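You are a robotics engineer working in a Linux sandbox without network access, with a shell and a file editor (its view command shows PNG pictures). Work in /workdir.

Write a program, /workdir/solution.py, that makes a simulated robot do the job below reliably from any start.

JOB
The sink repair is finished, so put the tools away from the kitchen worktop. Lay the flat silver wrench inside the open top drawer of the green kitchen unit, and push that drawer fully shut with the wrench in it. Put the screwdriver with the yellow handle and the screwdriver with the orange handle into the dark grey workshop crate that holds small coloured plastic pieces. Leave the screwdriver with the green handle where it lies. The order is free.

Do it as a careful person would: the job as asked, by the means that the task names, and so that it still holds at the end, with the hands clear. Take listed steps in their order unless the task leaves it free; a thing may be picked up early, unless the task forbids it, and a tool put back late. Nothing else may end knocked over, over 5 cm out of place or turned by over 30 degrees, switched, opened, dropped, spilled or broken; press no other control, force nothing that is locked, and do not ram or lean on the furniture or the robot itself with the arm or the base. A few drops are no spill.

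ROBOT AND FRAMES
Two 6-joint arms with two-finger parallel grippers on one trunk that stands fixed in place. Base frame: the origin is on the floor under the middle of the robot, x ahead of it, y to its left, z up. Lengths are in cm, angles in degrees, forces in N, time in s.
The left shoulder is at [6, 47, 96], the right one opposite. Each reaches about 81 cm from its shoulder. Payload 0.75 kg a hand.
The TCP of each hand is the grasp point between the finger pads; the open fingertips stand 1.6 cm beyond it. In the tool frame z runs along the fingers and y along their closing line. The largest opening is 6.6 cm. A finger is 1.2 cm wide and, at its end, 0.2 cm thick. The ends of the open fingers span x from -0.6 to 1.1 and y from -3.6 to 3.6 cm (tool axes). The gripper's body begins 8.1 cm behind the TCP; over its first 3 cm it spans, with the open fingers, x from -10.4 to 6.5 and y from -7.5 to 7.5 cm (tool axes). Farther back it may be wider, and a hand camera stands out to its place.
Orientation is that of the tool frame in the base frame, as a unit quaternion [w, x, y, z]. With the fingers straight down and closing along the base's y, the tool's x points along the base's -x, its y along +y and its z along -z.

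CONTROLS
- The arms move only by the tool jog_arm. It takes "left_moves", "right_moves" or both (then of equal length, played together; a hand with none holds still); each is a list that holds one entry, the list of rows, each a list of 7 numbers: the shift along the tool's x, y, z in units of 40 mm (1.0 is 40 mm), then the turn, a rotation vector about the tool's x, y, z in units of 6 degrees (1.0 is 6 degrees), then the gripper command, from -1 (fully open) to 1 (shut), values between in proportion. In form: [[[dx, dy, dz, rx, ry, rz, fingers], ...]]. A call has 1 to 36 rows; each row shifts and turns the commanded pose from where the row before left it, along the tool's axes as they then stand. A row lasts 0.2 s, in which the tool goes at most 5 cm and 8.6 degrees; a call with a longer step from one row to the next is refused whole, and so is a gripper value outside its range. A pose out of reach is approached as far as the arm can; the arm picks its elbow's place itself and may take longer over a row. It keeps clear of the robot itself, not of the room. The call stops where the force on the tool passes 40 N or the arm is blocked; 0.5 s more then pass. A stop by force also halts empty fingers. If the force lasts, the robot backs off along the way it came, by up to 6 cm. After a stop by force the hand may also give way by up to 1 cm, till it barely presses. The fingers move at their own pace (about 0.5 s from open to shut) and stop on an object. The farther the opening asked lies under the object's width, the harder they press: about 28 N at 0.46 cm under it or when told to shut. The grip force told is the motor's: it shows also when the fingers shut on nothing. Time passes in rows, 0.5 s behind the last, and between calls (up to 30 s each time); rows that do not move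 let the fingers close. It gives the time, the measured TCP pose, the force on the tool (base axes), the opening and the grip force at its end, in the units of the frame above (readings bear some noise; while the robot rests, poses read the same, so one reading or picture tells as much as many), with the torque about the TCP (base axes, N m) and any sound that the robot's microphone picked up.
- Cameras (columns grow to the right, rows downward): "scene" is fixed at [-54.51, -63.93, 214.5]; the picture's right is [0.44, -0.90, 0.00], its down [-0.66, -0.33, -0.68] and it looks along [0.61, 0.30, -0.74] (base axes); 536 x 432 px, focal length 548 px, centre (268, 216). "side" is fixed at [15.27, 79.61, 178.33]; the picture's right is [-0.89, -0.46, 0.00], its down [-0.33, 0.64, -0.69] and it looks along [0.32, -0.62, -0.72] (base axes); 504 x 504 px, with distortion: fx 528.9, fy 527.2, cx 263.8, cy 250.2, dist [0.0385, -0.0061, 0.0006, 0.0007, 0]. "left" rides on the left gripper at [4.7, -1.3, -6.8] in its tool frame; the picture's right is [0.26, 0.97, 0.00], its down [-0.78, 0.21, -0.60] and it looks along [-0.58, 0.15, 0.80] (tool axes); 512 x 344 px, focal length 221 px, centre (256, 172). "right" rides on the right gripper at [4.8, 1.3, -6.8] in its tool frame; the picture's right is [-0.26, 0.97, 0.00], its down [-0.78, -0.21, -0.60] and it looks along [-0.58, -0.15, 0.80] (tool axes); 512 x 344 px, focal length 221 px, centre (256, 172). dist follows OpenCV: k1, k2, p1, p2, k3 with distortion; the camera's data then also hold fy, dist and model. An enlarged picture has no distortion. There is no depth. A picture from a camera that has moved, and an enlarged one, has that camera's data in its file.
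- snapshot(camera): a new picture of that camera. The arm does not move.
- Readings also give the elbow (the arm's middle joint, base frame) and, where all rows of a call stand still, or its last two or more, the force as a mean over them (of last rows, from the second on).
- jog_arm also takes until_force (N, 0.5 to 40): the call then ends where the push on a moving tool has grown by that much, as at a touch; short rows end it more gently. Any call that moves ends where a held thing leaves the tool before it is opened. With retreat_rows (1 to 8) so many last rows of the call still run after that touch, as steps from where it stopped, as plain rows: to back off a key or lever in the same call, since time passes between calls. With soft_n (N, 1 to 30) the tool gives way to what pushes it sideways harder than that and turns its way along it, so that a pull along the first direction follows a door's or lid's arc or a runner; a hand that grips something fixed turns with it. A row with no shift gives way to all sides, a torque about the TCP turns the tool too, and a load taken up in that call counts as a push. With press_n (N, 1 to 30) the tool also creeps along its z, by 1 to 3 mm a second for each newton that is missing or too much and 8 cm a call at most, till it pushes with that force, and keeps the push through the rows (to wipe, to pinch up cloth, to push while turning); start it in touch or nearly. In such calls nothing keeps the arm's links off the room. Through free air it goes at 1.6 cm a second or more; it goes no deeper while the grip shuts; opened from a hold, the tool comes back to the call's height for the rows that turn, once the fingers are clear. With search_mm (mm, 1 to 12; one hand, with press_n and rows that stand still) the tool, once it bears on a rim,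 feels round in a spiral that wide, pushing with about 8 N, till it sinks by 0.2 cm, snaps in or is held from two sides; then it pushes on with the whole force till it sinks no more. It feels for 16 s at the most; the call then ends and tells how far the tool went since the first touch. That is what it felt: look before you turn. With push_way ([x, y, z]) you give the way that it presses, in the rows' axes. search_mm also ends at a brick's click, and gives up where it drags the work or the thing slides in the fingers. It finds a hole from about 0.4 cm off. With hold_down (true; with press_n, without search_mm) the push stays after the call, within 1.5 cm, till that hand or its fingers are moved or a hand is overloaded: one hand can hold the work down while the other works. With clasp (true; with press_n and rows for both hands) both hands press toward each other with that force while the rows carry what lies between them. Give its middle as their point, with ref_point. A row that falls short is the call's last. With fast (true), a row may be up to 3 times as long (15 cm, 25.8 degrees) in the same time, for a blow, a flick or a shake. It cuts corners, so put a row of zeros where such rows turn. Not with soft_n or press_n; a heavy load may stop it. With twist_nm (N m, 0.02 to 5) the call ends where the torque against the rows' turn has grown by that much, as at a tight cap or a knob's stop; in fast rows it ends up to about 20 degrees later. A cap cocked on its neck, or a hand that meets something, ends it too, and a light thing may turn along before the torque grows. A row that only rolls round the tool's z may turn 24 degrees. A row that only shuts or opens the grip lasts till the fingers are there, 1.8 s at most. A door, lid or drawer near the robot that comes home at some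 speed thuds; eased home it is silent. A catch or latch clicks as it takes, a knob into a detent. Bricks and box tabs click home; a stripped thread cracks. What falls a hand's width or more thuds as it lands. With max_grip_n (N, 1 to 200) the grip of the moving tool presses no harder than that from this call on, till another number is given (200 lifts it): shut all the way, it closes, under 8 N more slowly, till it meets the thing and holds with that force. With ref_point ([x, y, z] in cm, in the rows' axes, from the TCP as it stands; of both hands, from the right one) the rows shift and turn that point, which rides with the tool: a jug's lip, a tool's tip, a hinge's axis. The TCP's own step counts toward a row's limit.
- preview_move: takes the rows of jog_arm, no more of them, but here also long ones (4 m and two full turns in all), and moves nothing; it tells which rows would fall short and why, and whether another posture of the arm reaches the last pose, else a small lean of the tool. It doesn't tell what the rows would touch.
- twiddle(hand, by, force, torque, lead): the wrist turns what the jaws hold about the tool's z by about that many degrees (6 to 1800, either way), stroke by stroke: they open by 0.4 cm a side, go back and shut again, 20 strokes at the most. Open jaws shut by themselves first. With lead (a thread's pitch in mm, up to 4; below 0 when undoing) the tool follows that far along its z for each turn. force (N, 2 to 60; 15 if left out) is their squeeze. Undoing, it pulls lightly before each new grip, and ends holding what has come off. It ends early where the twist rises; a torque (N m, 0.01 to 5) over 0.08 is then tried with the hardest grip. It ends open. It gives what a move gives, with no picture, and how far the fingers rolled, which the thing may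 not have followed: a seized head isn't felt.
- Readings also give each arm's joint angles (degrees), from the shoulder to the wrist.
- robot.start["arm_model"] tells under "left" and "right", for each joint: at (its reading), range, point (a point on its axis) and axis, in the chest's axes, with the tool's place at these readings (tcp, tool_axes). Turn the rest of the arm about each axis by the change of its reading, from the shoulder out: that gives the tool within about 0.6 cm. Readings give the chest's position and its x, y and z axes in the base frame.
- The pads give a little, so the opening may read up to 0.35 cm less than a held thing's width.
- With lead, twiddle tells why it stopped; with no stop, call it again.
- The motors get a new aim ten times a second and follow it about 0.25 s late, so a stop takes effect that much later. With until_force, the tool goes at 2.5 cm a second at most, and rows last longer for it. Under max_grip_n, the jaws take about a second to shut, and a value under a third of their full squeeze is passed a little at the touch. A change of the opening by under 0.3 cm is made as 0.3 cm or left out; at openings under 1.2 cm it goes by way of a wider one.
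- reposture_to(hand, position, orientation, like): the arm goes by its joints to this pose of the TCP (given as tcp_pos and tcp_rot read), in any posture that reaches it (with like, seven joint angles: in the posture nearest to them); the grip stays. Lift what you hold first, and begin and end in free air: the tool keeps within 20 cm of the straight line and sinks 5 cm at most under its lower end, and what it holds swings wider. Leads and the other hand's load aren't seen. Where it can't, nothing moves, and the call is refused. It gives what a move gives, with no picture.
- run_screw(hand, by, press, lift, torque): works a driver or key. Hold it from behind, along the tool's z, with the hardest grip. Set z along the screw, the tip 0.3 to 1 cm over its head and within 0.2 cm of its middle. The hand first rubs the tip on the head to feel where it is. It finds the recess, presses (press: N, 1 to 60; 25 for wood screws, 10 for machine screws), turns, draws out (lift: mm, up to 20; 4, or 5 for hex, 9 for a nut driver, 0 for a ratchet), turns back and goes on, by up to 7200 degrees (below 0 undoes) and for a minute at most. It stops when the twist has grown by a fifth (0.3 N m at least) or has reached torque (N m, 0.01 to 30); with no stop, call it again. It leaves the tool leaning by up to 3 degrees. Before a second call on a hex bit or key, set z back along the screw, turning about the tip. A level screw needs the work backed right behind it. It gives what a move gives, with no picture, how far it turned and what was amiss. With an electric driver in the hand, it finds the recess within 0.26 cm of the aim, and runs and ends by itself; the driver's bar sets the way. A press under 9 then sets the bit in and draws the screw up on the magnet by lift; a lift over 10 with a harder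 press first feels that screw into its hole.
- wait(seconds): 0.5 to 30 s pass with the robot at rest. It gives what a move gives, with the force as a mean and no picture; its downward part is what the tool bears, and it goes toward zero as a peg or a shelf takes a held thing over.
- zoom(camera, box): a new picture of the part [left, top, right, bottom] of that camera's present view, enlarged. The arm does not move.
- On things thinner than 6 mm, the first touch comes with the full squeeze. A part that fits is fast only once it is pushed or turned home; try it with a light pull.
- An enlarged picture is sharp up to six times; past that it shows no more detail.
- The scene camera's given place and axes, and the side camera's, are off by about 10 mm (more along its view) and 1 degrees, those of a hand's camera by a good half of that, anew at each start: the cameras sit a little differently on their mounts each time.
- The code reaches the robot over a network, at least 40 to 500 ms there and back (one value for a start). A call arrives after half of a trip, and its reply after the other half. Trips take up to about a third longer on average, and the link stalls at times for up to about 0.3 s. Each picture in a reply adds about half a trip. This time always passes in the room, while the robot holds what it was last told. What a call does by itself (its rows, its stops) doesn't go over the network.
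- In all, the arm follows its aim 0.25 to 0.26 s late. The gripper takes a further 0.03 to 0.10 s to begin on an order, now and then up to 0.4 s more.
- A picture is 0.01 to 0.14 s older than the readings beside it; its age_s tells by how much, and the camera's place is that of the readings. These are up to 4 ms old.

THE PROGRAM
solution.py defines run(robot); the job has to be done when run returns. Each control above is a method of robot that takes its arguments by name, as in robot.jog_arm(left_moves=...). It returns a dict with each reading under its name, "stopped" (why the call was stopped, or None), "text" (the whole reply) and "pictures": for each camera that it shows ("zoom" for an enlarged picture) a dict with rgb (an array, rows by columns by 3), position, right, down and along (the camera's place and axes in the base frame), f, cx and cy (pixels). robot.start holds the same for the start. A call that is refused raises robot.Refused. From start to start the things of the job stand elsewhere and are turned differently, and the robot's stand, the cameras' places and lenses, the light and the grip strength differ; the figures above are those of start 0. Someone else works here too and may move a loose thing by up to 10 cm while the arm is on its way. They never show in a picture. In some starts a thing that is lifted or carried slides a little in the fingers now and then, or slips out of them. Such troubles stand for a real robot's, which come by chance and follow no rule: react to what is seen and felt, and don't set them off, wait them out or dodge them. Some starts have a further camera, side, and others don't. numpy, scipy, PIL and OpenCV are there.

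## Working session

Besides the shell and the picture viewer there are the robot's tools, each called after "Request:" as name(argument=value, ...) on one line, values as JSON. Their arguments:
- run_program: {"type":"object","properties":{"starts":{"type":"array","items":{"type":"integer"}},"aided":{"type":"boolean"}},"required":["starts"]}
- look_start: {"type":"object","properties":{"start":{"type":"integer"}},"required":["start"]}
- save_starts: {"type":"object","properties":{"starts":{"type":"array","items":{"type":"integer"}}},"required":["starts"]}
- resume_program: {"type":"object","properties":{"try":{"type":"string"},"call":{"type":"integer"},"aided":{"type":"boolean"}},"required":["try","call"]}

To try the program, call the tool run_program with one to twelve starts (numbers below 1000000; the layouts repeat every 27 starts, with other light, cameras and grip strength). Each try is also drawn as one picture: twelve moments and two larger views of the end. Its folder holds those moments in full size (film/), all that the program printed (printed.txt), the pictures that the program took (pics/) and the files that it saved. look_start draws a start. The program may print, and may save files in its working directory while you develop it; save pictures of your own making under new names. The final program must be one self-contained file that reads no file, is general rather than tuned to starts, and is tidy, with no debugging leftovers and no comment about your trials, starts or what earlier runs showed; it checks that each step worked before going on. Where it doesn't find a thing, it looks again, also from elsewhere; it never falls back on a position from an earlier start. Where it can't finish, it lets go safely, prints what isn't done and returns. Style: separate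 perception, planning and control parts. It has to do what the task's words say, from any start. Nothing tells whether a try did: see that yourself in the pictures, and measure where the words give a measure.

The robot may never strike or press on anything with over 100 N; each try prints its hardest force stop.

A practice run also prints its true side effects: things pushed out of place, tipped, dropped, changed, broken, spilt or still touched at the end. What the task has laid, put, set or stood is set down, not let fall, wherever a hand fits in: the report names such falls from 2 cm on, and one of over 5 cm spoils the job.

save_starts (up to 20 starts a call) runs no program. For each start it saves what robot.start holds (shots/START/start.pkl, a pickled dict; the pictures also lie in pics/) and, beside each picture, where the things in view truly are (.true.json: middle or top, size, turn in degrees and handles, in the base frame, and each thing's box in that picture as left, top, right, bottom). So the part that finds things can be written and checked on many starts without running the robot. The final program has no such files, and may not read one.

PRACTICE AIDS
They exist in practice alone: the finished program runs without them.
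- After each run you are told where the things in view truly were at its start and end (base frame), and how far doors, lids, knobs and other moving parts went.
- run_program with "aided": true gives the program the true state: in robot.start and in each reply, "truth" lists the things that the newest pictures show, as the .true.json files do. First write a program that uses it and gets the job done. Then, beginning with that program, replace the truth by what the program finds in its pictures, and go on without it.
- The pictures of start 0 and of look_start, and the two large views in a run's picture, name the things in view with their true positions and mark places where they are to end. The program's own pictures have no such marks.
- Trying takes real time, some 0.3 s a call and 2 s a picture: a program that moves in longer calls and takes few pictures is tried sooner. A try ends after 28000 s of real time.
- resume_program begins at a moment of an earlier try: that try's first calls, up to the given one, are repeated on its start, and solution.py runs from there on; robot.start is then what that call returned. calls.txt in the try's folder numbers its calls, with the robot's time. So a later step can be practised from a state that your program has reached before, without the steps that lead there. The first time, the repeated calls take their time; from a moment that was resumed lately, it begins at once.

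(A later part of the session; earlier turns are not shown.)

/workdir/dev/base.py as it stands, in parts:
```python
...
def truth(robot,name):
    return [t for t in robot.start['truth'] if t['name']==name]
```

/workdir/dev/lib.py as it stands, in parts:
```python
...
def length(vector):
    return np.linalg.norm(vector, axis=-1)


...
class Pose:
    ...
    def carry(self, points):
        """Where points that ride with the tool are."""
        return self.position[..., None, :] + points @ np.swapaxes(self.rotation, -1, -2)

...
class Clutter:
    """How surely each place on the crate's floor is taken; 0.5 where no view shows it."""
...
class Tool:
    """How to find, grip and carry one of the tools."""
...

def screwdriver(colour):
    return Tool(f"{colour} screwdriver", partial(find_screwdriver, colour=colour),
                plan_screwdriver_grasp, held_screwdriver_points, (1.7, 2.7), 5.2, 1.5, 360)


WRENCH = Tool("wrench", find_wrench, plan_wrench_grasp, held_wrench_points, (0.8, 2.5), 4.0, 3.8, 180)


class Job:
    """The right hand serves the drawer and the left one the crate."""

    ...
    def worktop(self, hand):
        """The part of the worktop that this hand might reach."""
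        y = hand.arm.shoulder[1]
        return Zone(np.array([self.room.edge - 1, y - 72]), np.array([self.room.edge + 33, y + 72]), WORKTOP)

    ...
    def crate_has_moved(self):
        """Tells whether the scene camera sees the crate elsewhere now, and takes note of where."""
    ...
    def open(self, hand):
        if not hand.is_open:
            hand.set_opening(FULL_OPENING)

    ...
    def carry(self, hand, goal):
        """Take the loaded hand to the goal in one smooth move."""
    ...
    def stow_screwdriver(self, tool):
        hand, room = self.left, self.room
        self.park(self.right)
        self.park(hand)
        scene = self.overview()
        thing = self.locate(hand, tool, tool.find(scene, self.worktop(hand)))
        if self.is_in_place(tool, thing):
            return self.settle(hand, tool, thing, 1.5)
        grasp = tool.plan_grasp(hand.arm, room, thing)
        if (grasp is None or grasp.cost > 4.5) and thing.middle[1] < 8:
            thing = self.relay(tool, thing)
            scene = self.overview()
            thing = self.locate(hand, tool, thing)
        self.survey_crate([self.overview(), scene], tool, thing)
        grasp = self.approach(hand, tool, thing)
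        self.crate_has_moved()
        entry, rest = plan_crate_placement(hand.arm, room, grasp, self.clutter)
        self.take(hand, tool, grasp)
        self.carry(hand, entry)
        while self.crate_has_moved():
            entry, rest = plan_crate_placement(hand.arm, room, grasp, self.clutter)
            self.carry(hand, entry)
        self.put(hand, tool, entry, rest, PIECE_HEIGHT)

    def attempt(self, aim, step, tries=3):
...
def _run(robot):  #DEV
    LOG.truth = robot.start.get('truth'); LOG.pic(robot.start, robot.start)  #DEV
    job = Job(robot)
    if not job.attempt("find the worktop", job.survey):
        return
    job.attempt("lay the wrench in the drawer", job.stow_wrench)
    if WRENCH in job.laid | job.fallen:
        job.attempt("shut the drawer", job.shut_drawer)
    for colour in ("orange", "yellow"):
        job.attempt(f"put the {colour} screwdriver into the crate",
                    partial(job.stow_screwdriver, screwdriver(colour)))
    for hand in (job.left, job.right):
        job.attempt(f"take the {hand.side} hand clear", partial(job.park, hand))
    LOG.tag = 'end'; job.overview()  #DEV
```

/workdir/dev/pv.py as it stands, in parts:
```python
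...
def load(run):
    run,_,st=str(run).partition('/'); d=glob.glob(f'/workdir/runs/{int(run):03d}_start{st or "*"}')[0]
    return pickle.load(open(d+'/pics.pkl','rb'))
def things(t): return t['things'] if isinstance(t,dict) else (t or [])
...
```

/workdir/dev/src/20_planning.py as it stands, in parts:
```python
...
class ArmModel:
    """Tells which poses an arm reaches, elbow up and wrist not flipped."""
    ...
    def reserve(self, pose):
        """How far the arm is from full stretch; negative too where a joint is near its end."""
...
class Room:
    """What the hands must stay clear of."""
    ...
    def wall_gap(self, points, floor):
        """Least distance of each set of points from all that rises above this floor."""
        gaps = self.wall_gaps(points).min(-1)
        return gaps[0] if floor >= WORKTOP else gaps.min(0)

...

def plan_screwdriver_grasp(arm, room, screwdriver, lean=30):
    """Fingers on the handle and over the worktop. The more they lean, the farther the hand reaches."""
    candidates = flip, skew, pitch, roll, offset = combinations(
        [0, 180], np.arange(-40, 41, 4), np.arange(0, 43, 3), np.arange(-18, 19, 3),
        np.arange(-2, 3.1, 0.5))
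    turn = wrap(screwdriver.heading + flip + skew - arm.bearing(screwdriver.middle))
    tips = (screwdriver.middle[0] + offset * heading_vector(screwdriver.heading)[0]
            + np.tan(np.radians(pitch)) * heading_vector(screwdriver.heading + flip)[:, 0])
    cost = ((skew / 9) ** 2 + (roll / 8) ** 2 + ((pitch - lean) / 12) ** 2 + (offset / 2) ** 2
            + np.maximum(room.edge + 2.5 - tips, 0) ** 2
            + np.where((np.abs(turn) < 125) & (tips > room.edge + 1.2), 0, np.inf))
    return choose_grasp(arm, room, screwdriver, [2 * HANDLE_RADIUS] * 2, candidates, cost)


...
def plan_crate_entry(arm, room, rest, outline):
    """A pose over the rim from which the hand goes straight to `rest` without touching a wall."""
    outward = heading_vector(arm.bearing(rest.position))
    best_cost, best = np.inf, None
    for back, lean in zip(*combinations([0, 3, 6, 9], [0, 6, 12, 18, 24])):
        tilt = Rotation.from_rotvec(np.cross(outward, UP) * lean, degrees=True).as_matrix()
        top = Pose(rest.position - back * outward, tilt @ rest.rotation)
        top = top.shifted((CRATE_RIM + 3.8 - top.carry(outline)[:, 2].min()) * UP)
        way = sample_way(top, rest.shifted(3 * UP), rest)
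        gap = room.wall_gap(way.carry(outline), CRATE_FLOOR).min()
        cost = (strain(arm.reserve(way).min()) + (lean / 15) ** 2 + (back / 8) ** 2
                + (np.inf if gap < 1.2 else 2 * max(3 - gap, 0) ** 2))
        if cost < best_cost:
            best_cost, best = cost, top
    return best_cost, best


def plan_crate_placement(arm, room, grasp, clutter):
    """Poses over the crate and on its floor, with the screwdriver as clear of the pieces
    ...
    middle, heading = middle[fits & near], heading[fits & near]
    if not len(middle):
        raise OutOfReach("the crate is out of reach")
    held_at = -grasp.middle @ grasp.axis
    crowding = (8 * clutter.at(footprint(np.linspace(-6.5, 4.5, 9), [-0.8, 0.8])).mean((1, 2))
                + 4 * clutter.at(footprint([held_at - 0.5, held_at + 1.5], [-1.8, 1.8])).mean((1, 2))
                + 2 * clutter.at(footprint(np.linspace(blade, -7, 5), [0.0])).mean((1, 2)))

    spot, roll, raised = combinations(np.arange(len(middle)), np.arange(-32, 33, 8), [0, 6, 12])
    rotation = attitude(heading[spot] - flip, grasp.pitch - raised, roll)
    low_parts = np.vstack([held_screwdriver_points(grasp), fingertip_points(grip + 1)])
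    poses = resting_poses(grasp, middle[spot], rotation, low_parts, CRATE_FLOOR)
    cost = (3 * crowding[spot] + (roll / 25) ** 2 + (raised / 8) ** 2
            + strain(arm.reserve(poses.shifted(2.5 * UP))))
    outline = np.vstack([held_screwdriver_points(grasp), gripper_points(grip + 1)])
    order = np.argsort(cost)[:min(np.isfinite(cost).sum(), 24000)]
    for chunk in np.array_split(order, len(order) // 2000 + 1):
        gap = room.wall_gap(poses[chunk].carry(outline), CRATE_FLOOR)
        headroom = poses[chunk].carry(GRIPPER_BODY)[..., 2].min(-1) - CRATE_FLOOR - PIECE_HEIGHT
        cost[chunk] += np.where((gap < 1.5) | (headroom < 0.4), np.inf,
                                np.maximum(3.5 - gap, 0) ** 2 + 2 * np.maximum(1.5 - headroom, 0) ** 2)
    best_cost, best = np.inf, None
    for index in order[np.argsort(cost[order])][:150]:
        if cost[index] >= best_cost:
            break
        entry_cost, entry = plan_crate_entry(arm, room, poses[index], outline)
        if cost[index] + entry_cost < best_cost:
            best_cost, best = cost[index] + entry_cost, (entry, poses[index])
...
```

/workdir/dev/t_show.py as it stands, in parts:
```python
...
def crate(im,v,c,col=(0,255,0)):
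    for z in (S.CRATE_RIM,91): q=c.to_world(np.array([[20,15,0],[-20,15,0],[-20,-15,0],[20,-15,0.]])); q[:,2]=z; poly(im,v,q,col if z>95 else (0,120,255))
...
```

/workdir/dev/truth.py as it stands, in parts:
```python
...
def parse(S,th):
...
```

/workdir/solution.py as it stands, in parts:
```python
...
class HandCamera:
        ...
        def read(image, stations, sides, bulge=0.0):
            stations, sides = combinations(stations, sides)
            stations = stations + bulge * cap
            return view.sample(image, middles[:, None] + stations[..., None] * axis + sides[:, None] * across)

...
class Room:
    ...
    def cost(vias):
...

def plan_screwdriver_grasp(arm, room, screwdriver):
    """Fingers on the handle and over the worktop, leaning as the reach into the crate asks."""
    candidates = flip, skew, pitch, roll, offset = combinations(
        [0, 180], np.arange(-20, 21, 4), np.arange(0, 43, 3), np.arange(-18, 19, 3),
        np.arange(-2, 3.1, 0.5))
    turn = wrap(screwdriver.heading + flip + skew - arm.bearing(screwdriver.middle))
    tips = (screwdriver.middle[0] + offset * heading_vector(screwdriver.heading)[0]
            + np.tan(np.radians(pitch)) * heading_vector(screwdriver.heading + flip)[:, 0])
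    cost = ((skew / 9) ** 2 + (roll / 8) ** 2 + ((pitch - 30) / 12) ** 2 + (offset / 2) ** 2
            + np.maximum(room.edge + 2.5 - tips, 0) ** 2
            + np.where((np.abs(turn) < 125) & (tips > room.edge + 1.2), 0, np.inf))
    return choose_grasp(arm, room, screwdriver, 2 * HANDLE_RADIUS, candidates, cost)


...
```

```bash
cd /workdir; cat dev/src/12_finders.py
```

```text
# ======================================================================================
# Perception: things
# ======================================================================================

def ramp(value, low, high):
    """0 at `low`, rising to 1 at `high`."""
    return np.clip((value - low) / (high - low), 0.0, 1.0)


def balanced(view):
    """The picture from 0 to 1, without the colour cast of its pale surfaces."""
    rgb = view.rgb.astype(np.float32) / 255
    most, least = rgb.max(-1), rgb.min(-1)
    pale = (most > 0.4) & (most < 0.98) & (least > 0.68 * most)
    cast = np.median(rgb[pale] / most[pale, None], axis=0) if pale.sum() > 500 else np.ones(3)
    return np.float32(rgb / cast * cast.min())


def darkness(view):
    """A measure in which a surface stands out from another by the same step in any light."""
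    return -np.log(view.rgb.mean(-1, dtype=np.float32) + 12)


PAINTS = {  # least and greatest hue, least saturation
    "orange": (8, 36, 0.42), "yellow": (39, 72, 0.42), "green": (78, 175, 0.15), "any": (-9, 369, 0.42)}


def paint(view, colour):
    """For each pixel, how surely it shows this colour."""
    hue, saturation, value = np.moveaxis(cv2.cvtColor(balanced(view), cv2.COLOR_RGB2HSV), -1, 0)
    low, high, weakest = PAINTS[colour]
    return (ramp(hue, low - 3, low + 3) * ramp(hue, high + 3, high - 3)
            * ramp(saturation, weakest - 0.12, weakest + 0.12) * ramp(value, 0.06, 0.12))


def shown_mean(tests, doubt=0.1):
    """Weighted mean of the tests (weight, values, shown) that show in the picture,
    drawn toward zero where few of them do."""
    total = sum(weight * np.sum(values * shown, axis=-1) for weight, values, shown in tests)
    return total / sum(weight * np.sum(doubt + (1 - doubt) * shown, axis=-1) for weight, _, shown in tests)


def contrast(view, image, points, outward, gaps=(0.12, 0.35)):
    """How much the image falls off across an outline, and where that shows."""
    pixel = length(points - view.position)[..., None] / view.focal
    steps = np.concatenate([outward * np.maximum(gap, 5 * gap * pixel) for gap in gaps], axis=-2)
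    points = np.concatenate([points] * len(gaps), axis=-2)
    (inner, shown), (outer, also) = view.sample(image, points - steps), view.sample(image, points + steps)
    return inner - outer, shown & also


def best_fit(score, zone, rise, steps, period, promise=None):
    """The place (`rise` over the zone) and heading with the highest score(middles, headings),
    or None if that is poor; less is asked of a thing whose heading was known. The search starts
    from a grid with the given shift and turn steps, or from its most promising places."""
    step, turn_step = steps
    x, y = combinations(*map(np.arange, zone.low, zone.high, [step] * 2))
    places = np.stack([x, y, np.full(len(x), zone.height + rise)], axis=-1)
    if promise is not None:
        places = places[np.argsort(-promise(places))[:600]]
    headings = (np.arange(0, period, turn_step) if zone.heading is None
                else zone.heading + turn_step * np.arange(-2, 3))
    scores = np.array([score(places, np.full(len(places), heading)) for heading in headings])
    fits = []
    for _ in range(6):
        turn, place = np.unravel_index(np.argmax(scores), scores.shape)
        fits.append([*places[place], headings[turn]])
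        alike = np.abs(wrap(headings - headings[turn], period)) < 3 * turn_step
        scores[np.ix_(alike, length(places - places[place]) < 4 * step)] = -np.inf
    fits = np.array(fits)
    along, across, turn = combinations(*[[0, -1, 1]] * 3)
    for size in 0.8 ** np.arange(16):
        axis = heading_vector(fits[:, None, 3])
        shifts = size * step * (2 * along[:, None] * axis + across[:, None] * np.cross(UP, axis))
        middles, turned = fits[:, None, :3] + shifts, fits[:, None, 3] + size * turn_step * turn
        scores = score(middles.reshape(-1, 3), turned.ravel()).reshape(turned.shape)
        scores[~zone.holds(middles)] = -np.inf
        best = np.arange(len(fits)), scores.argmax(-1)
        fits, scores = np.column_stack([middles[best], turned[best]]), scores[best]
    *middle, heading = fits[np.argmax(scores)]
    LOG.best = scores.max()  #DEV
    if scores.max() < (0.62 if zone.heading is None else 0.45):
        return None
    return Thing(np.array(middle), wrap(heading, period), scores.max())


class Rods:
    """Level rods, at a batch of places and headings, as a view would show them.
    Stations count along a rod from its middle, and sides across it."""

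    def __init__(self, view, middles, headings):
        self.view, self.middles = view, middles[:, None]
        self.axis = heading_vector(headings)[:, None]
        self.across = unit(np.cross(self.axis, self.middles - view.position))

    def points(self, stations, sides):
        stations, sides = combinations(stations, sides)
        return self.middles + stations[:, None] * self.axis + sides[:, None] * self.across

    def sample(self, image, stations, side=0.0):
        return self.view.sample(image, self.points(stations, [side]))

    def flank(self, image, stations, side):
        return contrast(self.view, image, self.points(stations, [side]), np.sign(side) * self.across)

    def end(self, image, station, sides, radius):
        sight = unit(self.points([station], [0.0]) - self.view.position)
        outward = np.sign(station) * np.cross(sight, self.across)
        bulge = 0.9 * radius * np.abs(np.sum(sight * self.axis, axis=-1, keepdims=True))
        return contrast(self.view, image, self.points([station], sides) + bulge * outward, outward)


def find_screwdriver(view, zone, colour):
    """Fit the outline of a handle of this colour, its yellow collar and its steel shaft."""
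    handle, collar, dark = paint(view, colour), paint(view, "yellow"), darkness(view)
    either = np.maximum(handle, collar)
    half = HANDLE_LENGTH / 2
    neck = -half - COLLAR_LENGTH
    steel = np.linspace(neck - 2, neck - SHAFT_LENGTH + 1, 4)

    def score(middles, headings):
        rods = Rods(view, middles, headings)
        own, own_shown = rods.sample(handle, np.linspace(-2, half - 1, 5))
        (left, _), (core, shown), (right, _) = (rods.sample(dark, steel, side) for side in (-0.8, 0, 0.8))
        tests = [(2.0, 2 * own - 1, own_shown),
                 (2.0, ramp(np.minimum(np.abs(core - left), np.abs(core - right)), 0.03, 0.2), shown),
                 (2.0, *rods.end(handle, half, [-0.3, 0.3], HANDLE_RADIUS)),
                 (1.5, *rods.end(collar, neck, [-0.3, 0.3], COLLAR_RADIUS))]
        for side in (-1, 1):
            tests += [(1.0, *rods.flank(either, np.linspace(0.3 - half, half - 0.3, 8), side * HANDLE_RADIUS)),
                      (1.0, *rods.flank(collar, [neck + 0.3, neck + 1.3], side * COLLAR_RADIUS))]
        return shown_mean(tests)

    def promise(middles):
        return np.prod(view.sample(handle, middles), axis=0) * ramp(middles[:, 0] - zone.low[0], -30, 4)

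    return best_fit(score, zone, HANDLE_RADIUS, (0.8, 8.0), 360, promise)


def find_wrench(view, zone):
    """Fit a grey bar of the wrench's size that is darker than the ground on both its sides."""
    dark, grey = darkness(view), 1 - paint(view, "any")
    half = WRENCH_LENGTH / 2
    shank = np.linspace(2.5 - half, half - 2.5, 9)

    def ridge(rods, stations):
        (left, shown), (right, also) = (rods.sample(dark, stations, side) for side in (-1.6, 1.6))
        core = np.mean([rods.sample(dark, stations, side)[0] for side in (-0.5, 0, 0.5)], axis=0)
        step = core - np.maximum(left, right) - 0.5 * np.abs(left - right)
        return ramp(step, 0.0, 0.25) * ramp(step, 1.3, 0.9) * rods.sample(grey, stations)[0], shown & also

    def score(middles, headings):
        rods = Rods(view, middles, headings)
        beyond, beyond_shown = ridge(rods, [-half - 2.5, -half - 1, half + 1, half + 2.5])
        outline = [(0.5, *rods.flank(dark, shank, side * WRENCH_WIDTH / 2)) for side in (-1, 1)]
        outline += [(0.7, *rods.end(dark, side * half, [-0.6, 0.6], WRENCH_THICKNESS / 2)) for side in (-1, 1)]
        return shown_mean([(3.0, *ridge(rods, shank))]
                          + [(weight, np.tanh(step / 0.3), shown) for weight, step, shown in outline]
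                          ) - 0.25 * np.mean(beyond * beyond_shown, axis=-1)

    def promise(middles):
        return np.max([np.prod(ridge(Rods(view, middles, np.full(len(middles), heading)), [-1.5, 0, 1.5]),
                               axis=0).sum(-1) for heading in np.arange(0.0, 180, 22.5)], axis=0)

    return best_fit(score, zone, WRENCH_THICKNESS / 2, (0.7, 5.0), 180, promise)


def silhouette_contrast(view, image, corners, gaps):
    """For a batch of boxes, how the image falls off round each one's outline, and where that shows.
    A wall that faces the camera adds its foot to the outline, and any other its top."""
    top, foot = corners[:, :4], corners[:, 4:]
    next_top, next_foot = np.roll(top, -1, axis=1), np.roll(foot, -1, axis=1)
    facing = np.sum(np.cross(foot - top, next_top - top) * (view.position - top), axis=-1, keepdims=True) > 0
    first, last = np.where(facing, foot, top), np.where(facing, next_foot, next_top)
    stroke = np.repeat(np.arange(8), [8] * 4 + [3] * 4)
    share = np.concatenate([np.linspace(0.08, 0.92, 8)] * 4 + [[0.2, 0.5, 0.8]] * 4)[:, None]
    first, last = np.hstack([first, last])[:, stroke], np.hstack([last, np.roll(first, -1, axis=1)])[:, stroke]
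    points = first + share * (last - first)
    outward = unit(np.cross(points - view.position, last - first + 1e-6))
    step, shown = contrast(view, image, points, outward, gaps)
    return step, shown & np.tile(length(last - first) > 1, len(gaps))


def find_crate(view, zone):
    """Fit the outline and the light rim of a dark, bluish grey box with coloured pieces in it."""
    dark = darkness(view)
    red, _, blue = np.moveaxis(np.log(view.rgb + np.float32(12)), -1, 0)
    plastic = dark + 4 * cv2.GaussianBlur(np.clip(blue - red, -0.3, 0.3), (0, 0), 1.0)
    glint = ramp(cv2.morphologyEx(dark, cv2.MORPH_BLACKHAT, np.ones((5, 5))), 0.02, 0.14)
    glint = cv2.GaussianBlur(glint, (0, 0), 0.7) - cv2.GaussianBlur(glint, (0, 0), 4.0)
    coloured = cv2.GaussianBlur(paint(view, "any"), (0, 0), 3.0)
    floor = box_points(*np.outer(CRATE_SIZE, np.linspace(-0.35, 0.35, 5)), [PIECE_HEIGHT])
    top = box_corners(CRATE_SIZE - 0.5, CRATE_RIM - WORKTOP)[:4]
    rim = np.linspace(top, np.roll(top, 1, axis=0), 12)[1:-1].reshape(-1, 3)

    def score(middles, headings):
        step, shown = silhouette_contrast(view, plastic, placed(CRATE_CORNERS, middles, headings), (0.2, 0.6, 1.4))
        outline = shown_mean([(1.0, np.tanh(step / 0.5), shown)], doubt=0.25)
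        light, pieces = (shown_mean([(1.0, *view.sample(image, placed(points, middles, headings)))])
                         for image, points in ((glint, rim), (coloured, floor)))
        return (outline + 0.8 * light) * ramp(pieces, -0.02, 0.04)

    return best_fit(score, zone, 0.0, (2.0, 6.0), 180)


def find_drawer(view, zone):
    """Fit the green top of a drawer's front and the colourless box behind it."""
    green = cv2.GaussianBlur(paint(view, "green"), (0, 0), 0.7)
    plain = 1 - np.maximum(green, paint(view, "any"))
    pale = plain * ramp(view.rgb.min(-1) / np.percentile(view.rgb.min(-1), 90), 0.25, 0.45)
    half, aside = DRAWER_WIDTH / 2, np.array([0.0, 1.0, 0.0])
    stations = np.linspace(-0.9, 0.9, 12) * half
    floor = box_points([10.0, 13.0], 0.7 * stations, [DRAWER_FLOOR - DRAWER_TOP])
    ends = box_points([PANEL / 2], [-half, half], [0.0])
    sides = box_points(np.arange(6.0, 24, 3), [2 - half, half - 2], [-2.0])

    def score(middles, _):
        def outline(image, points, outward, gaps):
            return shown_mean([(1.0, *contrast(view, image, middles[:, None] + points, outward, gaps))], doubt=0.5)

        return shown_mean([(1.0, *view.sample(pale, middles[:, None] + floor))]) * (
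            outline(green, box_points([PANEL], stations, [0.0]), AHEAD, (0.2, 0.6, 1.2))
            * (1 + 0.4 * outline(green, ends, np.sign(ends) * aside, (0.7, 1.5, 3.0))
               + 0.6 * outline(plain, sides, np.sign(sides) * aside, (0.7, 1.5, 3.0))))

    front = best_fit(score, replace(zone, heading=0.0), 0.0, (1.2, 1.0), 360)
    return front and Drawer(*front.middle[:2])


def find_edge(view, near, reach):
    """The x of the worktop's front edge, and how clearly it shows: the worktop's top is paler
    than its front, and that than the unit."""
    dark = darkness(view)
    x, y = np.meshgrid(np.arange(near - reach, near + reach, 0.1), np.arange(-100.0, 100), indexing="ij")
    tests = []
    for below, full in ((0.0, 0.2), (SLAB, 0.5)):
        points = np.stack([x, y, WORKTOP - below * (x > view.position[0])], axis=-1)
        step, shown = contrast(view, dark, points, AHEAD, gaps=(0.2, 0.5))
        tests.append((1.0, np.tanh(step / full), shown))
    scores = shown_mean(tests, doubt=0.03)
    return x[np.argmax(scores), 0], scores.max()


class Clutter:
    """How surely each place on the crate's floor is taken; 0.5 where no view shows it."""

    CELL = 0.25

    def __init__(self, *sightings):
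        """Each sighting is a view and the crate as it shows there; the later ones prevail."""
        along, across = np.meshgrid(*[np.arange(-size / 2, size / 2, self.CELL) for size in CRATE_SIZE], indexing="ij")
        self.map = np.full(along.shape, 0.5)
        for view, crate in sightings:
            points = crate.to_world(np.stack([along, across, np.full(along.shape, 1.5)], axis=-1))
            sight = view.position - points
            at_rim = crate.to_own(points + sight * (CRATE_RIM - points[..., 2:]) / sight[..., 2:])
            dark, shown = view.sample(darkness(view), points)
            odd = np.abs(dark - ndimage.median_filter(dark, 25))
            taken = np.maximum(view.sample(paint(view, "any"), points)[0], ramp(odd, 0.08, 0.2))
            shown &= (np.abs(at_rim[..., :2]) < CRATE_SIZE / 2 - 1).all(-1)
            self.map[shown] = ramp(ndimage.gaussian_filter(taken, 2), 0.15, 0.5)[shown]

    def at(self, own_points):
        cells = (own_points[..., :2] + CRATE_SIZE / 2) / self.CELL
        return ndimage.map_coordinates(self.map, np.moveaxis(cells, -1, 0), order=0, cval=1.0)
```

```bash
cd /workdir; cat dev/t_plan.py dev/t_route.py dev/truth.py dev/lg.py dev/pv.py; cat dev/build.py
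```

```text
import sys,time,pickle,numpy as np
sys.path.insert(0,'/workdir/dev'); import truth, lib as S
np.set_printoptions(precision=0,suppress=True)
def desc(g):
    return 'None' if g is None else 'c%.1f p%d k%d r%d'%(g.cost,g.pitch,g.skew,np.degrees(np.arcsin(g.pose.rotation[2,1])))
def route(arm,room,tool,g,goal):
    t0=time.time(); st=g.pose.shifted(tool.lift*S.UP); r=S.plan_route(arm,room,st,goal,np.vstack([S.gripper_points(2.),tool.outline(g)]),True); T['route'].append(time.time()-t0)
    w=S.sample_way(st,*r); return 'v%d h%d'%(len(r)-1,S.length(np.diff(w.position,axis=0))@room.hazard(w.position[1:]))
T={'route':[],'crate':[],'relay':[]}; sd=S.screwdriver('orange')
for n in map(int,sys.argv[1:]) if len(sys.argv)>1 else range(27):
    st=pickle.load(open(f'shots/{n}/start.pkl','rb')); o=truth.parse(S,truth.things(n)); o['crate'].middle[2]=91
    L,R=[S.ArmModel(st['arm_model'][k],np.array(st['chest position'])) for k in('left','right')]
    room=S.Room(o['edge']+.7,o['crate'],o['drawer']); out='%2d'%n
    try:
        g=S.plan_wrench_grasp(R,room,o['wrench']); top,rest=S.plan_drawer_placement(R,room,g); out+=' W '+desc(g)+' '+route(R,room,S.WRENCH,g,top)
    except S.Setback as e: out+=' W '+str(e)
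    room.drawer=None
    for c in('orange','yellow'):
        try:
            th=o[c]; g=S.plan_screwdriver_grasp(L,room,th); out+=' | '+desc(g)
            if (g is None or g.cost>4.5) and th.middle[1]<8:
                gr=S.plan_screwdriver_grasp(R,room,th); t0=time.time(); p=S.plan_relay(R,L,room,gr); T['relay'].append(time.time()-t0)
                th=S.Thing(p.carry(gr.middle[None])[0],S.heading_of(p.rotation@gr.axis)); g=S.plan_screwdriver_grasp(L,room,th)
                out+=' R%.0f i%.1f y%.0f h%.0f r%.0f %s>'%(gr.cost,th.middle[0]-room.edge,th.middle[1],th.heading,np.degrees(np.arcsin(p.rotation[2,1])),route(R,room,sd,gr,p.shifted(2.5*S.UP)))+desc(g)
            t0=time.time(); e,r=S.plan_crate_placement(L,room,g,S.Clutter()); T['crate'].append(time.time()-t0); out+=' C%.0f '%(float(S.LOG.lines[-1].split()[2])-21)+route(L,room,sd,g,e)
        except S.Setback as e: out+=' !'+str(e)
    print(out)
print({k:(round(np.mean(v),1),round(max(v),1)) for k,v in T.items() if v})
import sys,time,pickle,numpy as np
sys.path.insert(0,'/workdir/dev'); import truth, lib as S
np.set_printoptions(precision=1,suppress=True,linewidth=200); sd=S.screwdriver('orange')
for n in map(int,sys.argv[1:]):
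    st=pickle.load(open(f'shots/{n}/start.pkl','rb')); o=truth.parse(S,truth.things(n)); o['crate'].middle[2]=91
    L,R=[S.ArmModel(st['arm_model'][k],np.array(st['chest position'])) for k in('left','right')]
    room=S.Room(o['edge']+.7,o['crate']); print(n,'edge',room.edge,o['crate'].middle,o['crate'].heading)
    g=S.plan_screwdriver_grasp(L,room,o['orange'])
    try: e,r=S.plan_crate_placement(L,room,g,S.Clutter())
    except S.Setback as x: print(x); continue
    s=g.pose.shifted(1.5*S.UP); out=np.vstack([S.gripper_points(2.),sd.outline(g)]); rt=S.plan_route(L,room,s,e,out,True)
    print('  ',s.position,*[p.position for p in rt],'hd',S.heading_of(e.rotation@g.axis))
    for v in S.lane_routes(room,s,e)[:18:3]:
        w=S.sample_way(s,*v,e); print('     ',v[1].position,'res %.1f'%L.reserve(w).min(),room.gaps(w.carry(out)).min((1,2))[[0,2]],'h%d'%(S.length(np.diff(w.position,axis=0))@room.hazard(w.position[1:])))
import json,glob,pickle,numpy as np
def things(n):
    th={}
    for f in glob.glob(f'/workdir/shots/{n}/pics/*.true.json'):
        for t in json.load(open(f))['things']:
            th[(t['name'],tuple(t.get('centre',t.get('top'))))]=t
    return list(th.values())
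def parse(S,th):
    o={}
    sd=sorted([t for t in th if t['name']=='screwdriver'],key=lambda t:t['centre'][1])
    for k,t in zip(('yellow','orange'),sd):
        h=0.; o[k]=S.Thing(np.array(t['centre'])+4.5*S.heading_vector(h),h)
    for t in th:
        if 'wrench' in t['name']: o['wrench']=S.Thing(np.array(t['centre']),S.wrap(t['yaw']+90.,180))
        if 'crate' in t['name']: o['crate']=S.Thing(np.array(t['centre']),S.wrap(t['yaw'],180))
        if t['name']=='top kitchen unit drawer':
            o['drawer']=S.Drawer(t['handles'][0][0]+3.6,t['centre'][1]); o['edge']=t['handles'][0][0]+t['now']-0.7
    o['pieces']=np.array([t['centre'] for t in th if t['name']=='failed print'])
    return o
# python3 dev/lg.py RUN START [before] : non-jog lines, plus jog lines before setbacks and with sounds
import sys,glob,re
d=glob.glob(f'/workdir/runs/{int(sys.argv[1]):03d}_start{sys.argv[2]}')[0]; B=int(sys.argv[3]) if len(sys.argv)>3 else 4
L=open(d+'/log.txt').read().splitlines(); keep=set()
for i,l in enumerate(L):
    if not l.startswith(('    jog','  view')): keep.add(i)
    if 'SETBACK' in l or 'thud' in l or 'stopped' in l: keep|=set(range(max(i-B,0),i+1))
for i in sorted(keep):
    l=L[i].replace('Thing(middle=array(','').replace('heading=','h').replace('score=','s').replace('np.float64','').replace(' screwdriver','')
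    l=re.sub(r'(\d+\.\d\d)\d+',r'\1',l); l=re.sub(r'\s+',' ',l); print(i,l[:170])
# python3 dev/pv.py RUN idx... : montage of logged pictures with truth drawn through the estimated view
import sys,glob,pickle,numpy as np,cv2
sys.path.insert(0,'/workdir/dev'); import lib as S
def load(run):
    run,_,st=str(run).partition('/'); d=glob.glob(f'/workdir/runs/{int(run):03d}_start{st or "*"}')[0]
    return pickle.load(open(d+'/pics.pkl','rb'))
def things(t): return t['things'] if isinstance(t,dict) else (t or [])
def view(P,V,i):
    tag,pics,truth,rd=P[i]; cam=list(pics)[0]; v=S.View.of(pics[cam])
    if i in V:
        pos,ax,h=V[i]; v=S.replace(v,position=pos,axes=ax,hidden=np.unpackbits(h)[:v.hidden.size].reshape(v.hidden.shape).astype(bool))
    return v
def draw(v,truth,im=None):
    im=v.rgb.copy() if im is None else im
    def line(a,b,c):
        p=np.linspace(a,b,20); p=p[(p-v.position)@v.axes[:,2]>1]
        if len(p)>1: cv2.polylines(im,[np.int32(np.clip(v.pixels(p),-9999,9999))],False,c,1)
    for t in things(truth):
        if 'centre' not in t: continue
        c=np.array(t['centre'])
        if t['name']=='screwdriver': a=S.heading_vector(0. if abs(t['yaw']-82)<1 else t['yaw']-90.); line(c,c+9*a,(0,0,255)); line(c-9*a,c,(0,255,255))
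        if 'wrench' in t['name']: a=S.heading_vector(t['yaw']-90.); line(c-10.5*a,c+10.5*a,(255,0,255))
        if 'crate' in t['name']:
            T=S.Thing(c,t['yaw']); q=T.to_world(np.array([[20,15,6],[-20,15,6],[-20,-15,6],[20,-15,6.]]))
            for k in range(4): line(q[k],q[k-1],(0,255,0))
    return im
def montage(ims,C,out='/workdir/dev/g.png'):
    h=max(i.shape[0] for i in ims); w=max(i.shape[1] for i in ims); R=(len(ims)+C-1)//C
    M=np.zeros((R*h,C*w,3),np.uint8)
    for i,im in enumerate(ims): M[i//C*h:i//C*h+im.shape[0],i%C*w:i%C*w+im.shape[1]]=im
    cv2.imwrite(out,M[...,::-1])
if __name__=='__main__':
    ims=[]
    for a in sys.argv[1:]:
        run,idx=a.split(':'); P,V=load(run)
        for i in map(int,idx.split(',')):
            v=view(P,V,i); im=draw(v,P[i][2]); e=v.hidden^cv2.erode(np.uint8(v.hidden),np.ones((3,3))).astype(bool); im[e]=(255,0,0)
            cv2.putText(im,f'{run}:{i} {P[i][0]}',(3,14),0,0.45,(0,255,255),1); ims.append(im)
    montage(ims,min(3,len(ims)))
import sys,glob,re
final='final' in sys.argv; aided='aided' in sys.argv
out=''
for f in sorted(glob.glob('/workdir/dev/src/*.py')):
    if ('aided' in f and not aided) or (final and 'devlog' in f): continue
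    t=open(f).read()
    if final: t=''.join(l for l in t.splitlines(True) if not l.rstrip().endswith('#DEV'))
    out+=t
open(sys.argv[-1] if sys.argv[-1].endswith('.py') and len(sys.argv)>1 else '/workdir/solution.py','w').write(out)
compile(out,'solution.py','exec'); print(len(out.splitlines()),'lines')
```

```bash
cd /workdir; python3 - <<'E'
import re
p='dev/src/20_planning.py'; t=open(p).read()
t=t.replace('''def plan_screwdriver_grasp(arm, room, screwdriver, lean=30):
    """Fingers on the handle and over the worktop. The more they lean, the farther the hand reaches."""
    candidates''','''def plan_screwdriver_grasp(arm, room, screwdriver):
    """Fingers on the handle and over the worktop. The farther off the crate is from this arm,
    the more they lean, which gives the hand more reach."""
    far = np.inf if room.crate is None else length((room.crate.middle - arm.shoulder)[:2])
    lean = np.interp(far, [60, 70], [30, 42])
    candidates''')
open(p,'w').write(t)
E
python3 dev/build.py dev/lib.py; (python3 dev/t_plan.py 2 3 16 19 20 22 > /tmp/a.txt & python3 dev/t_route.py 0 4 7 13 > /tmp/b.txt; wait); cat /tmp/a.txt /tmp/b.txt
```

```text
1632 lines
 2 W c0.8 p21 k0 r0 v0 h22 | c0.2 p42 k0 r0 C10 v1 h110 | None R2 i3.2 y0 h0 r35 v1 h9>c9.5 p42 k-8 r-17 C5 v1 h135
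 3 W c6.8 p42 k10 r0 v0 h47 | c0.2 p42 k0 r0 C11 v1 h103 | None R2 i3.2 y-0 h0 r35 v1 h9>c9.5 p42 k-8 r-17 C5 v1 h118
16 W c0.7 p15 k0 r0 v1 h30 | c0.2 p42 k0 r0 !there is no place in the crate that the hand reaches | c9.2 p42 k-8 r-17 R0 i4.0 y0 h-10 r35 v1 h6>c2.3 p42 k-4 r-6 C12 v1 h116
19 W c3.6 p42 k5 r0 v1 h56 | c0.2 p42 k0 r0 C11 v1 h104 | c2.7 p42 k-8 r-5 C11 v1 h133
20 W c2.1 p36 k0 r0 v0 h44 | c0.2 p42 k0 r0 C3 v3 h91 | None R2 i3.2 y0 h0 r35 v1 h9>c9.5 p42 k-8 r-17 C1 v1 h125
22 W c7.9 p36 k10 r2 v3 h27 | c0.2 p42 k0 r0 C11 v1 h117 | c9.2 p42 k-8 r-17 R0 i4.0 y0 h-10 r35 v1 h6>c2.3 p42 k-4 r-6 C6 v1 h126
{'route': (np.float64(0.1), 0.2), 'crate': (np.float64(2.3), 2.8), 'relay': (np.float64(2.8), 4.1)}
0 edge 55.7 [71.9 42.9 91. ] 85.0
   [56.6 15.7 94.1] [ 59.9  22.2 109. ] [ 69.8  41.9 109. ] hd -42.55667564772574
      [60.7 15.7 96. ] res 0.6 [1.  1.5] h92
      [60.7 20.9 96. ] res 2.1 [0.1 1.5] h68
      [60.7 26.2 96. ] res 2.1 [0.  1.5] h46
      [60.7 31.4 96. ] res 2.1 [0.  1.5] h37
      [60.7 36.6 96. ] res 2.1 [0.  1.5] h39
      [60.7 41.9 96. ] res 2.1 [0.  1.5] h43
4 edge 50.7 [73.5 31.8 91. ] 7.0
   [51.5  0.7 94.2] [ 55.5   8.6 108.6] [ 67.6  32.1 108.6] hd -23.534996248735677
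      [55.7  0.7 96. ] res -4.0 [3.8 1.5] h145
      [55.7  7.  96. ] res 0.3 [3.3 1.5] h108
      [55.7 13.3 96. ] res 0.4 [0.  1.5] h59
      [55.7 19.6 96. ] res 0.4 [0.  1.5] h49
      [55.7 25.8 96. ] res 0.4 [0.  1.5] h40
      [55.7 32.1 96. ] res 0.4 [0.  1.5] h39
7 edge 50.7 [76.2 43.5 91. ] -7.0
   [51.5 15.7 94.1] [ 58.2  32.  113. ] [ 72.5  46.1 109. ] hd 18.26663296359111
      [55.7 15.7 96. ] res 2.5 [4.  1.5] h166
      [55.7 21.8 96. ] res 2.5 [3.1 1.5] h117
      [55.7 27.8 96. ] res 2.5 [0.6 1.5] h78
      [55.7 33.9 96. ] res 2.5 [0.  1.5] h54
      [55.7 40.  96. ] res 2.5 [0.  1.5] h53
      [55.7 46.1 96. ] res 2.5 [0.  1.5] h51
13 edge 55.7 [74.7 48.7 91. ] 1.0
   [56.5 15.7 94.1] [ 63.1  34.7 112.8] [ 69.7  53.7 108.8] hd 35.8586620377334
      [60.7 15.7 96. ] res 1.6 [3.9 1.5] h148
      [60.7 23.3 96. ] res 2.9 [2.6 1.5] h102
      [60.7 30.9 96. ] res 2.9 [0.  1.5] h68
      [60.7 38.5 96. ] res 2.9 [0.  1.5] h38
      [60.7 46.1 96. ] res 2.9 [0.  1.5] h40
      [60.7 53.7 96. ] res 2.9 [0.  1.5] h44
```

```bash
cd /workdir; cat > /tmp/d.py <<'E'
import sys,time,pickle,numpy as np
sys.path.insert(0,'/workdir/dev'); import truth, lib as S
np.set_printoptions(precision=1,suppress=True,linewidth=200)
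n=16
st=pickle.load(open(f'shots/{n}/start.pkl','rb')); o=truth.parse(S,truth.things(n)); o['crate'].middle[2]=91
L,R=[S.ArmModel(st['arm_model'][k],np.array(st['chest position'])) for k in('left','right')]
room=S.Room(o['edge']+.7,o['crate']); g=S.plan_screwdriver_grasp(L,room,o['orange']); print(g.pitch,g.middle,g.axis)
orig=S.plan_crate_entry
def f(arm,room,rest,outline):
    r=orig(arm,room,rest,outline); print(rest.position,'res %.1f'%arm.reserve(rest),'gap %.1f'%room.wall_gap(rest.carry(outline),91.5),r[0]) ; return r
S.plan_crate_entry=f
try: S.plan_crate_placement(L,room,g,S.Clutter())
except S.Setback as e: print(e)
print(L.upper,L.fore,L.hand,L.shoulder)
E
python3 /tmp/d.py | (head -12; echo; tail -4)
```

```text
42.0 [0.4 0.  0.4] [-0.7  0.   0.7]
there is no place in the crate that the hand reaches
30.585202304382424 29.994301125380463 19.970433145027158 [ 6. 47. 96.]
```

```bash
cd /workdir; cat > /tmp/d.py <<'E'
import sys,time,pickle,numpy as np,inspect
sys.path.insert(0,'/workdir/dev'); import truth, lib as S
np.set_printoptions(precision=1,suppress=True,linewidth=200)
src=inspect.getsource(S.plan_crate_placement).replace("        cost[chunk] += np","        DBG.append(np.column_stack([middle[spot[chunk]][:,:2],heading[spot[chunk]],roll[chunk],raised[chunk],gap,headroom,cost[chunk]-21,arm.reserve(poses[chunk])]))\n        cost[chunk] += np")
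S.DBG=[]; exec(src,S.__dict__)
n=16
st=pickle.load(open(f'shots/{n}/start.pkl','rb')); o=truth.parse(S,truth.things(n)); o['crate'].middle[2]=91
L,R=[S.ArmModel(st['arm_model'][k],np.array(st['chest position'])) for k in('left','right')]
room=S.Room(o['edge']+.7,o['crate']); g=S.plan_screwdriver_grasp(L,room,o['orange']); print(g.pitch,g.middle,g.axis)
try: S.plan_crate_placement(L,room,g,S.Clutter())
except S.Setback as e: print(e)
D=np.vstack(S.DBG); print(len(D)); m=np.minimum(D[:,5]-1.5,D[:,6]-.4); print(D[np.argsort(-m)[:12]])
E
python3 /tmp/d.py
```

```text
42.0 [0.4 0.  0.4] [-0.7  0.   0.7]
there is no place in the crate that the hand reaches
9435
[[ 75.8  46.1 -40.7  24.   12.    1.4   1.1   5.9   1.3]
 [ 75.7  50.1  42.6 -24.   12.    1.4   1.1   5.9   1.4]
 [ 75.7  47.1 -39.9  24.   12.    1.4   1.1   5.8   1.4]
 [ 75.7  49.1  41.7 -24.   12.    1.4   1.1   5.8   1.4]
 [ 75.7  48.1 -39.1  24.   12.    1.4   1.1   5.8   1.4]
 [ 75.7  48.1  40.9 -24.   12.    1.4   1.1   5.8   1.4]
 [ 75.7  49.1 -38.3  24.   12.    1.4   1.1   5.8   1.4]
 [ 75.7  47.1  40.1 -24.   12.    1.4   1.1   5.8   1.4]
 [ 75.7  50.1 -37.4  24.   12.    1.4   1.1   5.9   1.4]
 [ 75.8  46.1  39.3 -24.   12.    1.4   1.1   5.9   1.3]
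 [ 76.8  45.1 -61.5  32.   12.    1.4   0.8   6.6   1.3]
 [ 75.6  54.1  35.8 -16.    6.    1.4   0.4   3.6   1.4]]
```

```bash
cd /workdir; python3 - <<'E'
p='dev/src/20_planning.py'; t=open(p).read()
t=t.replace("np.arange(-32, 33, 8), [0, 6, 12])","np.arange(-32, 33, 8), [0, 6, 12, 17])")
t=t.replace("np.where((gap < 1.5) | (headroom < 0.4), np.inf,","np.where((gap < 0.9) | (headroom < 0.2), np.inf,")
t=t.replace("(np.inf if gap < 1.2 else 2 * max(3 - gap, 0) ** 2)","(np.inf if gap < 0.8 else 2 * max(3 - gap, 0) ** 2)")
open(p,'w').write(t)
p='dev/src/40_job.py'; t=open(p).read()
t=t.replace('''        while self.crate_has_moved():
            entry''','''        if self.crate_has_moved():
            entry''')
t=t.replace('''def screwdriver(colour):
    return Tool(f"{colour} screwdriver", partial(find_screwdriver, colour=colour),
                plan_screwdriver_grasp, held_screwdriver_points, (1.7, 2.7), 5.2, 1.5, 360)


WRENCH = Tool("wrench", find_wrench, plan_wrench_grasp, held_wrench_points, (0.8, 2.5), 4.0, 3.8, 180)
''','''WRENCH = Tool("wrench", find_wrench, plan_wrench_grasp, held_wrench_points, (0.8, 2.5), 4.0, 3.8, 180)
SCREWDRIVERS = [Tool(f"{colour} screwdriver", partial(find_screwdriver, colour=colour),
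                     plan_screwdriver_grasp, held_screwdriver_points, (1.7, 2.7), 5.2, 1.5, 360)
                for colour in ("orange", "yellow")]
''')
t=t.replace('''    for colour in ("orange", "yellow"):
        job.attempt(f"put the {colour} screwdriver into the crate",
                    partial(job.stow_screwdriver, screwdriver(colour)))
''','''    for tool in SCREWDRIVERS:
        job.attempt(f"put the {tool.name} into the crate", partial(job.stow_screwdriver, tool))
''')
open(p,'w').write(t)
E
sed -i "s/S.screwdriver('orange')/S.SCREWDRIVERS[0]/" dev/t_plan.py dev/t_route.py
python3 dev/build.py dev/lib.py; python3 dev/build.py; (python3 dev/t_plan.py 2 3 16 > /tmp/a.txt & python3 dev/t_plan.py 19 20 22 > /tmp/b.txt; wait); cat /tmp/a.txt /tmp/b.txt
```

```text
1629 lines
1629 lines
 2 W c0.8 p21 k0 r0 v0 h22 | c0.2 p42 k0 r0 C10 v1 h110 | None R2 i3.2 y0 h0 r35 v1 h9>c9.5 p42 k-8 r-17 C5 v1 h135
 3 W c6.8 p42 k10 r0 v0 h47 | c0.2 p42 k0 r0 C11 v1 h103 | None R2 i3.2 y-0 h0 r35 v1 h9>c9.5 p42 k-8 r-17 C5 v1 h118
16 W c0.7 p15 k0 r0 v1 h30 | c0.2 p42 k0 r0 C19 v1 h111 | c9.2 p42 k-8 r-17 R0 i4.0 y0 h-10 r35 v1 h6>c2.3 p42 k-4 r-6 C12 v1 h116
{'route': (np.float64(0.1), 0.2), 'crate': (np.float64(2.8), 3.1), 'relay': (np.float64(2.8), 4.1)}
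19 W c3.6 p42 k5 r0 v1 h56 | c0.2 p42 k0 r0 C11 v1 h104 | c2.7 p42 k-8 r-5 C11 v1 h133
20 W c2.1 p36 k0 r0 v0 h44 | c0.2 p42 k0 r0 C3 v3 h91 | None R2 i3.2 y0 h0 r35 v1 h9>c9.5 p42 k-8 r-17 C1 v1 h125
22 W c7.9 p36 k10 r2 v3 h27 | c0.2 p42 k0 r0 C11 v1 h117 | c9.2 p42 k-8 r-17 R0 i4.0 y0 h-10 r35 v1 h6>c2.3 p42 k-4 r-6 C6 v1 h126
{'route': (np.float64(0.1), 0.2), 'crate': (np.float64(2.9), 3.5), 'relay': (np.float64(3.0), 4.0)}
```

Request:
run_program(starts=[27,31])

```text
start 27: the program ran to its end; ended at 325 s after 230 calls; force stops 6, the hardest at 40 N; side effects: none; picture: runs/009_start27/film.png
truly, at the start (base frame, cm): ten millimeter wrench middle [66.0, -30.6, 91.3], turned 99.0 degrees; top kitchen unit drawer inside top [54.8, -72.8, 76.8], turned -90.0 degrees; top kitchen unit drawer middle [48.2, -72.8, 78.7], slid to 32.0 (shut 0.0, open 47.5); screwdriver middle [52.0, -5.3, 92.1], turned 82.0 degrees; scrap crate middle [71.9, 43.0, 97.2], turned 85.0 degrees; screwdriver middle [52.0, 15.7, 92.1], turned 82.0 degrees; failed print middle [61.1, 47.0, 92.8], turned -117.0 degrees; failed print middle [63.3, 41.8, 92.8], turned -126.0 degrees; failed print middle [63.3, 56.7, 92.7], turned 27.0 degrees; failed print middle [64.7, 50.6, 92.8], turned -152.0 degrees; failed print middle [64.1, 29.3, 92.9], turned 168.0 degrees
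truly, at the end (base frame, cm): ten millimeter wrench middle [75.1, -67.5, 77.0], turned 2.0 degrees; top kitchen unit drawer middle [80.2, -72.8, 78.7], slid to 0.0 (shut 0.0, open 47.5); screwdriver middle [71.3, 53.2, 93.6], turned -72.0 degrees; scrap crate middle [71.9, 43.0, 97.2], turned 85.0 degrees; screwdriver middle [70.9, 37.0, 95.0], turned 41.0 degrees; failed print middle [61.1, 47.0, 92.8], turned -117.0 degrees; failed print middle [63.3, 41.8, 92.8], turned -126.0 degrees; failed print middle [63.3, 56.7, 92.7], turned 27.0 degrees; failed print middle [64.7, 50.6, 92.8], turned -152.0 degrees; failed print middle [64.1, 29.3, 92.9], turned 168.0 degrees; failed print middle [67.1, 33.2, 92.9], turned 89.0 degrees; failed print middle [69.2, 39.6, 92.8], turned 72.0 degrees; failed print middle [70.3, 44.4, 92.8], turned 100.0 degrees
truly, parts that move: top kitchen unit drawer slides from 0 (shut) to 475 (open) mm: 320 at the start, -0 to 320 on the way, 0 at the end; toaster lever slides from 0 (shut) to 76 (open) mm: -0 at the start, -0 to -0 on the way, -0 at the end; second kitchen unit drawer slides from 0 (shut) to 475 (open) mm: 0 at the start, 0 to 0 on the way, 0 at the end; toaster cancel button slides from 0 (shut) to 2 (open) mm: -0 at the start, -0 to -0 on the way, -0 at the end; toaster browning dial turns from 0 (shut) to 250 (open) degrees: 100 at the start, 100 to 100 on the way, 100 at the end; third kitchen unit drawer slides from 0 (shut) to 475 (open) mm: 0 at the start, 0 to 0 on the way, 0 at the end
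While trying to lay the wrench in the drawer: the wrench is out of reach.
While trying to put the orange screwdriver into the crate: the hand met something on its way.
While trying to put the yellow screwdriver into the crate: the hand met something on its way.
While trying to put the yellow screwdriver into the crate: the yellow screwdriver is out of reach.

start 31: the program ran to its end; ended at 341 s after 189 calls; force stops 0; side effects: none; picture: runs/009_start31/film.png
truly, at the start (base frame, cm): ten millimeter wrench middle [61.7, -53.7, 91.3], turned 160.0 degrees; top kitchen unit drawer inside top [49.8, -87.9, 76.8], turned -90.0 degrees; top kitchen unit drawer middle [43.2, -87.9, 78.7], slid to 32.0 (shut 0.0, open 47.5); screwdriver middle [47.0, -20.3, 92.1], turned 82.0 degrees; scrap crate middle [73.5, 31.8, 97.0], turned 7.0 degrees; screwdriver middle [47.0, 0.7, 92.1], turned 82.0 degrees; failed print middle [56.9, 41.0, 92.6], turned 3.0 degrees; failed print middle [58.5, 36.4, 92.6], turned 90.0 degrees; failed print middle [61.6, 41.8, 92.6], turned 170.0 degrees; mug middle [65.0, 56.8, 95.7], turned 90.0 degrees; failed print middle [60.2, 29.9, 92.6], turned 168.0 degrees; failed print middle [63.0, 34.4, 92.6], turned 11.0 degrees; teaspoon middle [59.5, 65.0, 91.7], turned 100.0 degrees
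truly, at the end (base frame, cm): ten millimeter wrench middle [70.7, -78.5, 77.0], turned 179.0 degrees; top kitchen unit drawer middle [75.2, -87.9, 78.7], slid to 0.0 (shut 0.0, open 47.5); screwdriver middle [67.3, 38.4, 93.4], turned -86.0 degrees; scrap crate middle [73.5, 31.8, 97.0], turned 7.0 degrees; screwdriver middle [65.2, 30.6, 92.6], turned 71.0 degrees; failed print middle [56.9, 41.0, 92.6], turned 3.0 degrees; failed print middle [58.5, 36.4, 92.6], turned 91.0 degrees; failed print middle [61.6, 41.8, 92.6], turned 170.0 degrees; mug middle [65.0, 56.8, 95.7], turned 90.0 degrees; failed print middle [60.2, 29.9, 92.6], turned 168.0 degrees; failed print middle [63.0, 34.4, 92.6], turned 11.0 degrees; teaspoon middle [59.5, 65.0, 91.7], turned 100.0 degrees
truly, parts that move: top kitchen unit drawer slides from 0 (shut) to 475 (open) mm: 320 at the start, 0 to 320.6 on the way, 0 at the end; toaster cancel button slides from 0 (shut) to 2 (open) mm: -0 at the start, -0 to -0 on the way, -0 at the end; second kitchen unit drawer slides from 0 (shut) to 475 (open) mm: 0 at the start, 0 to 0 on the way, 0 at the end
```

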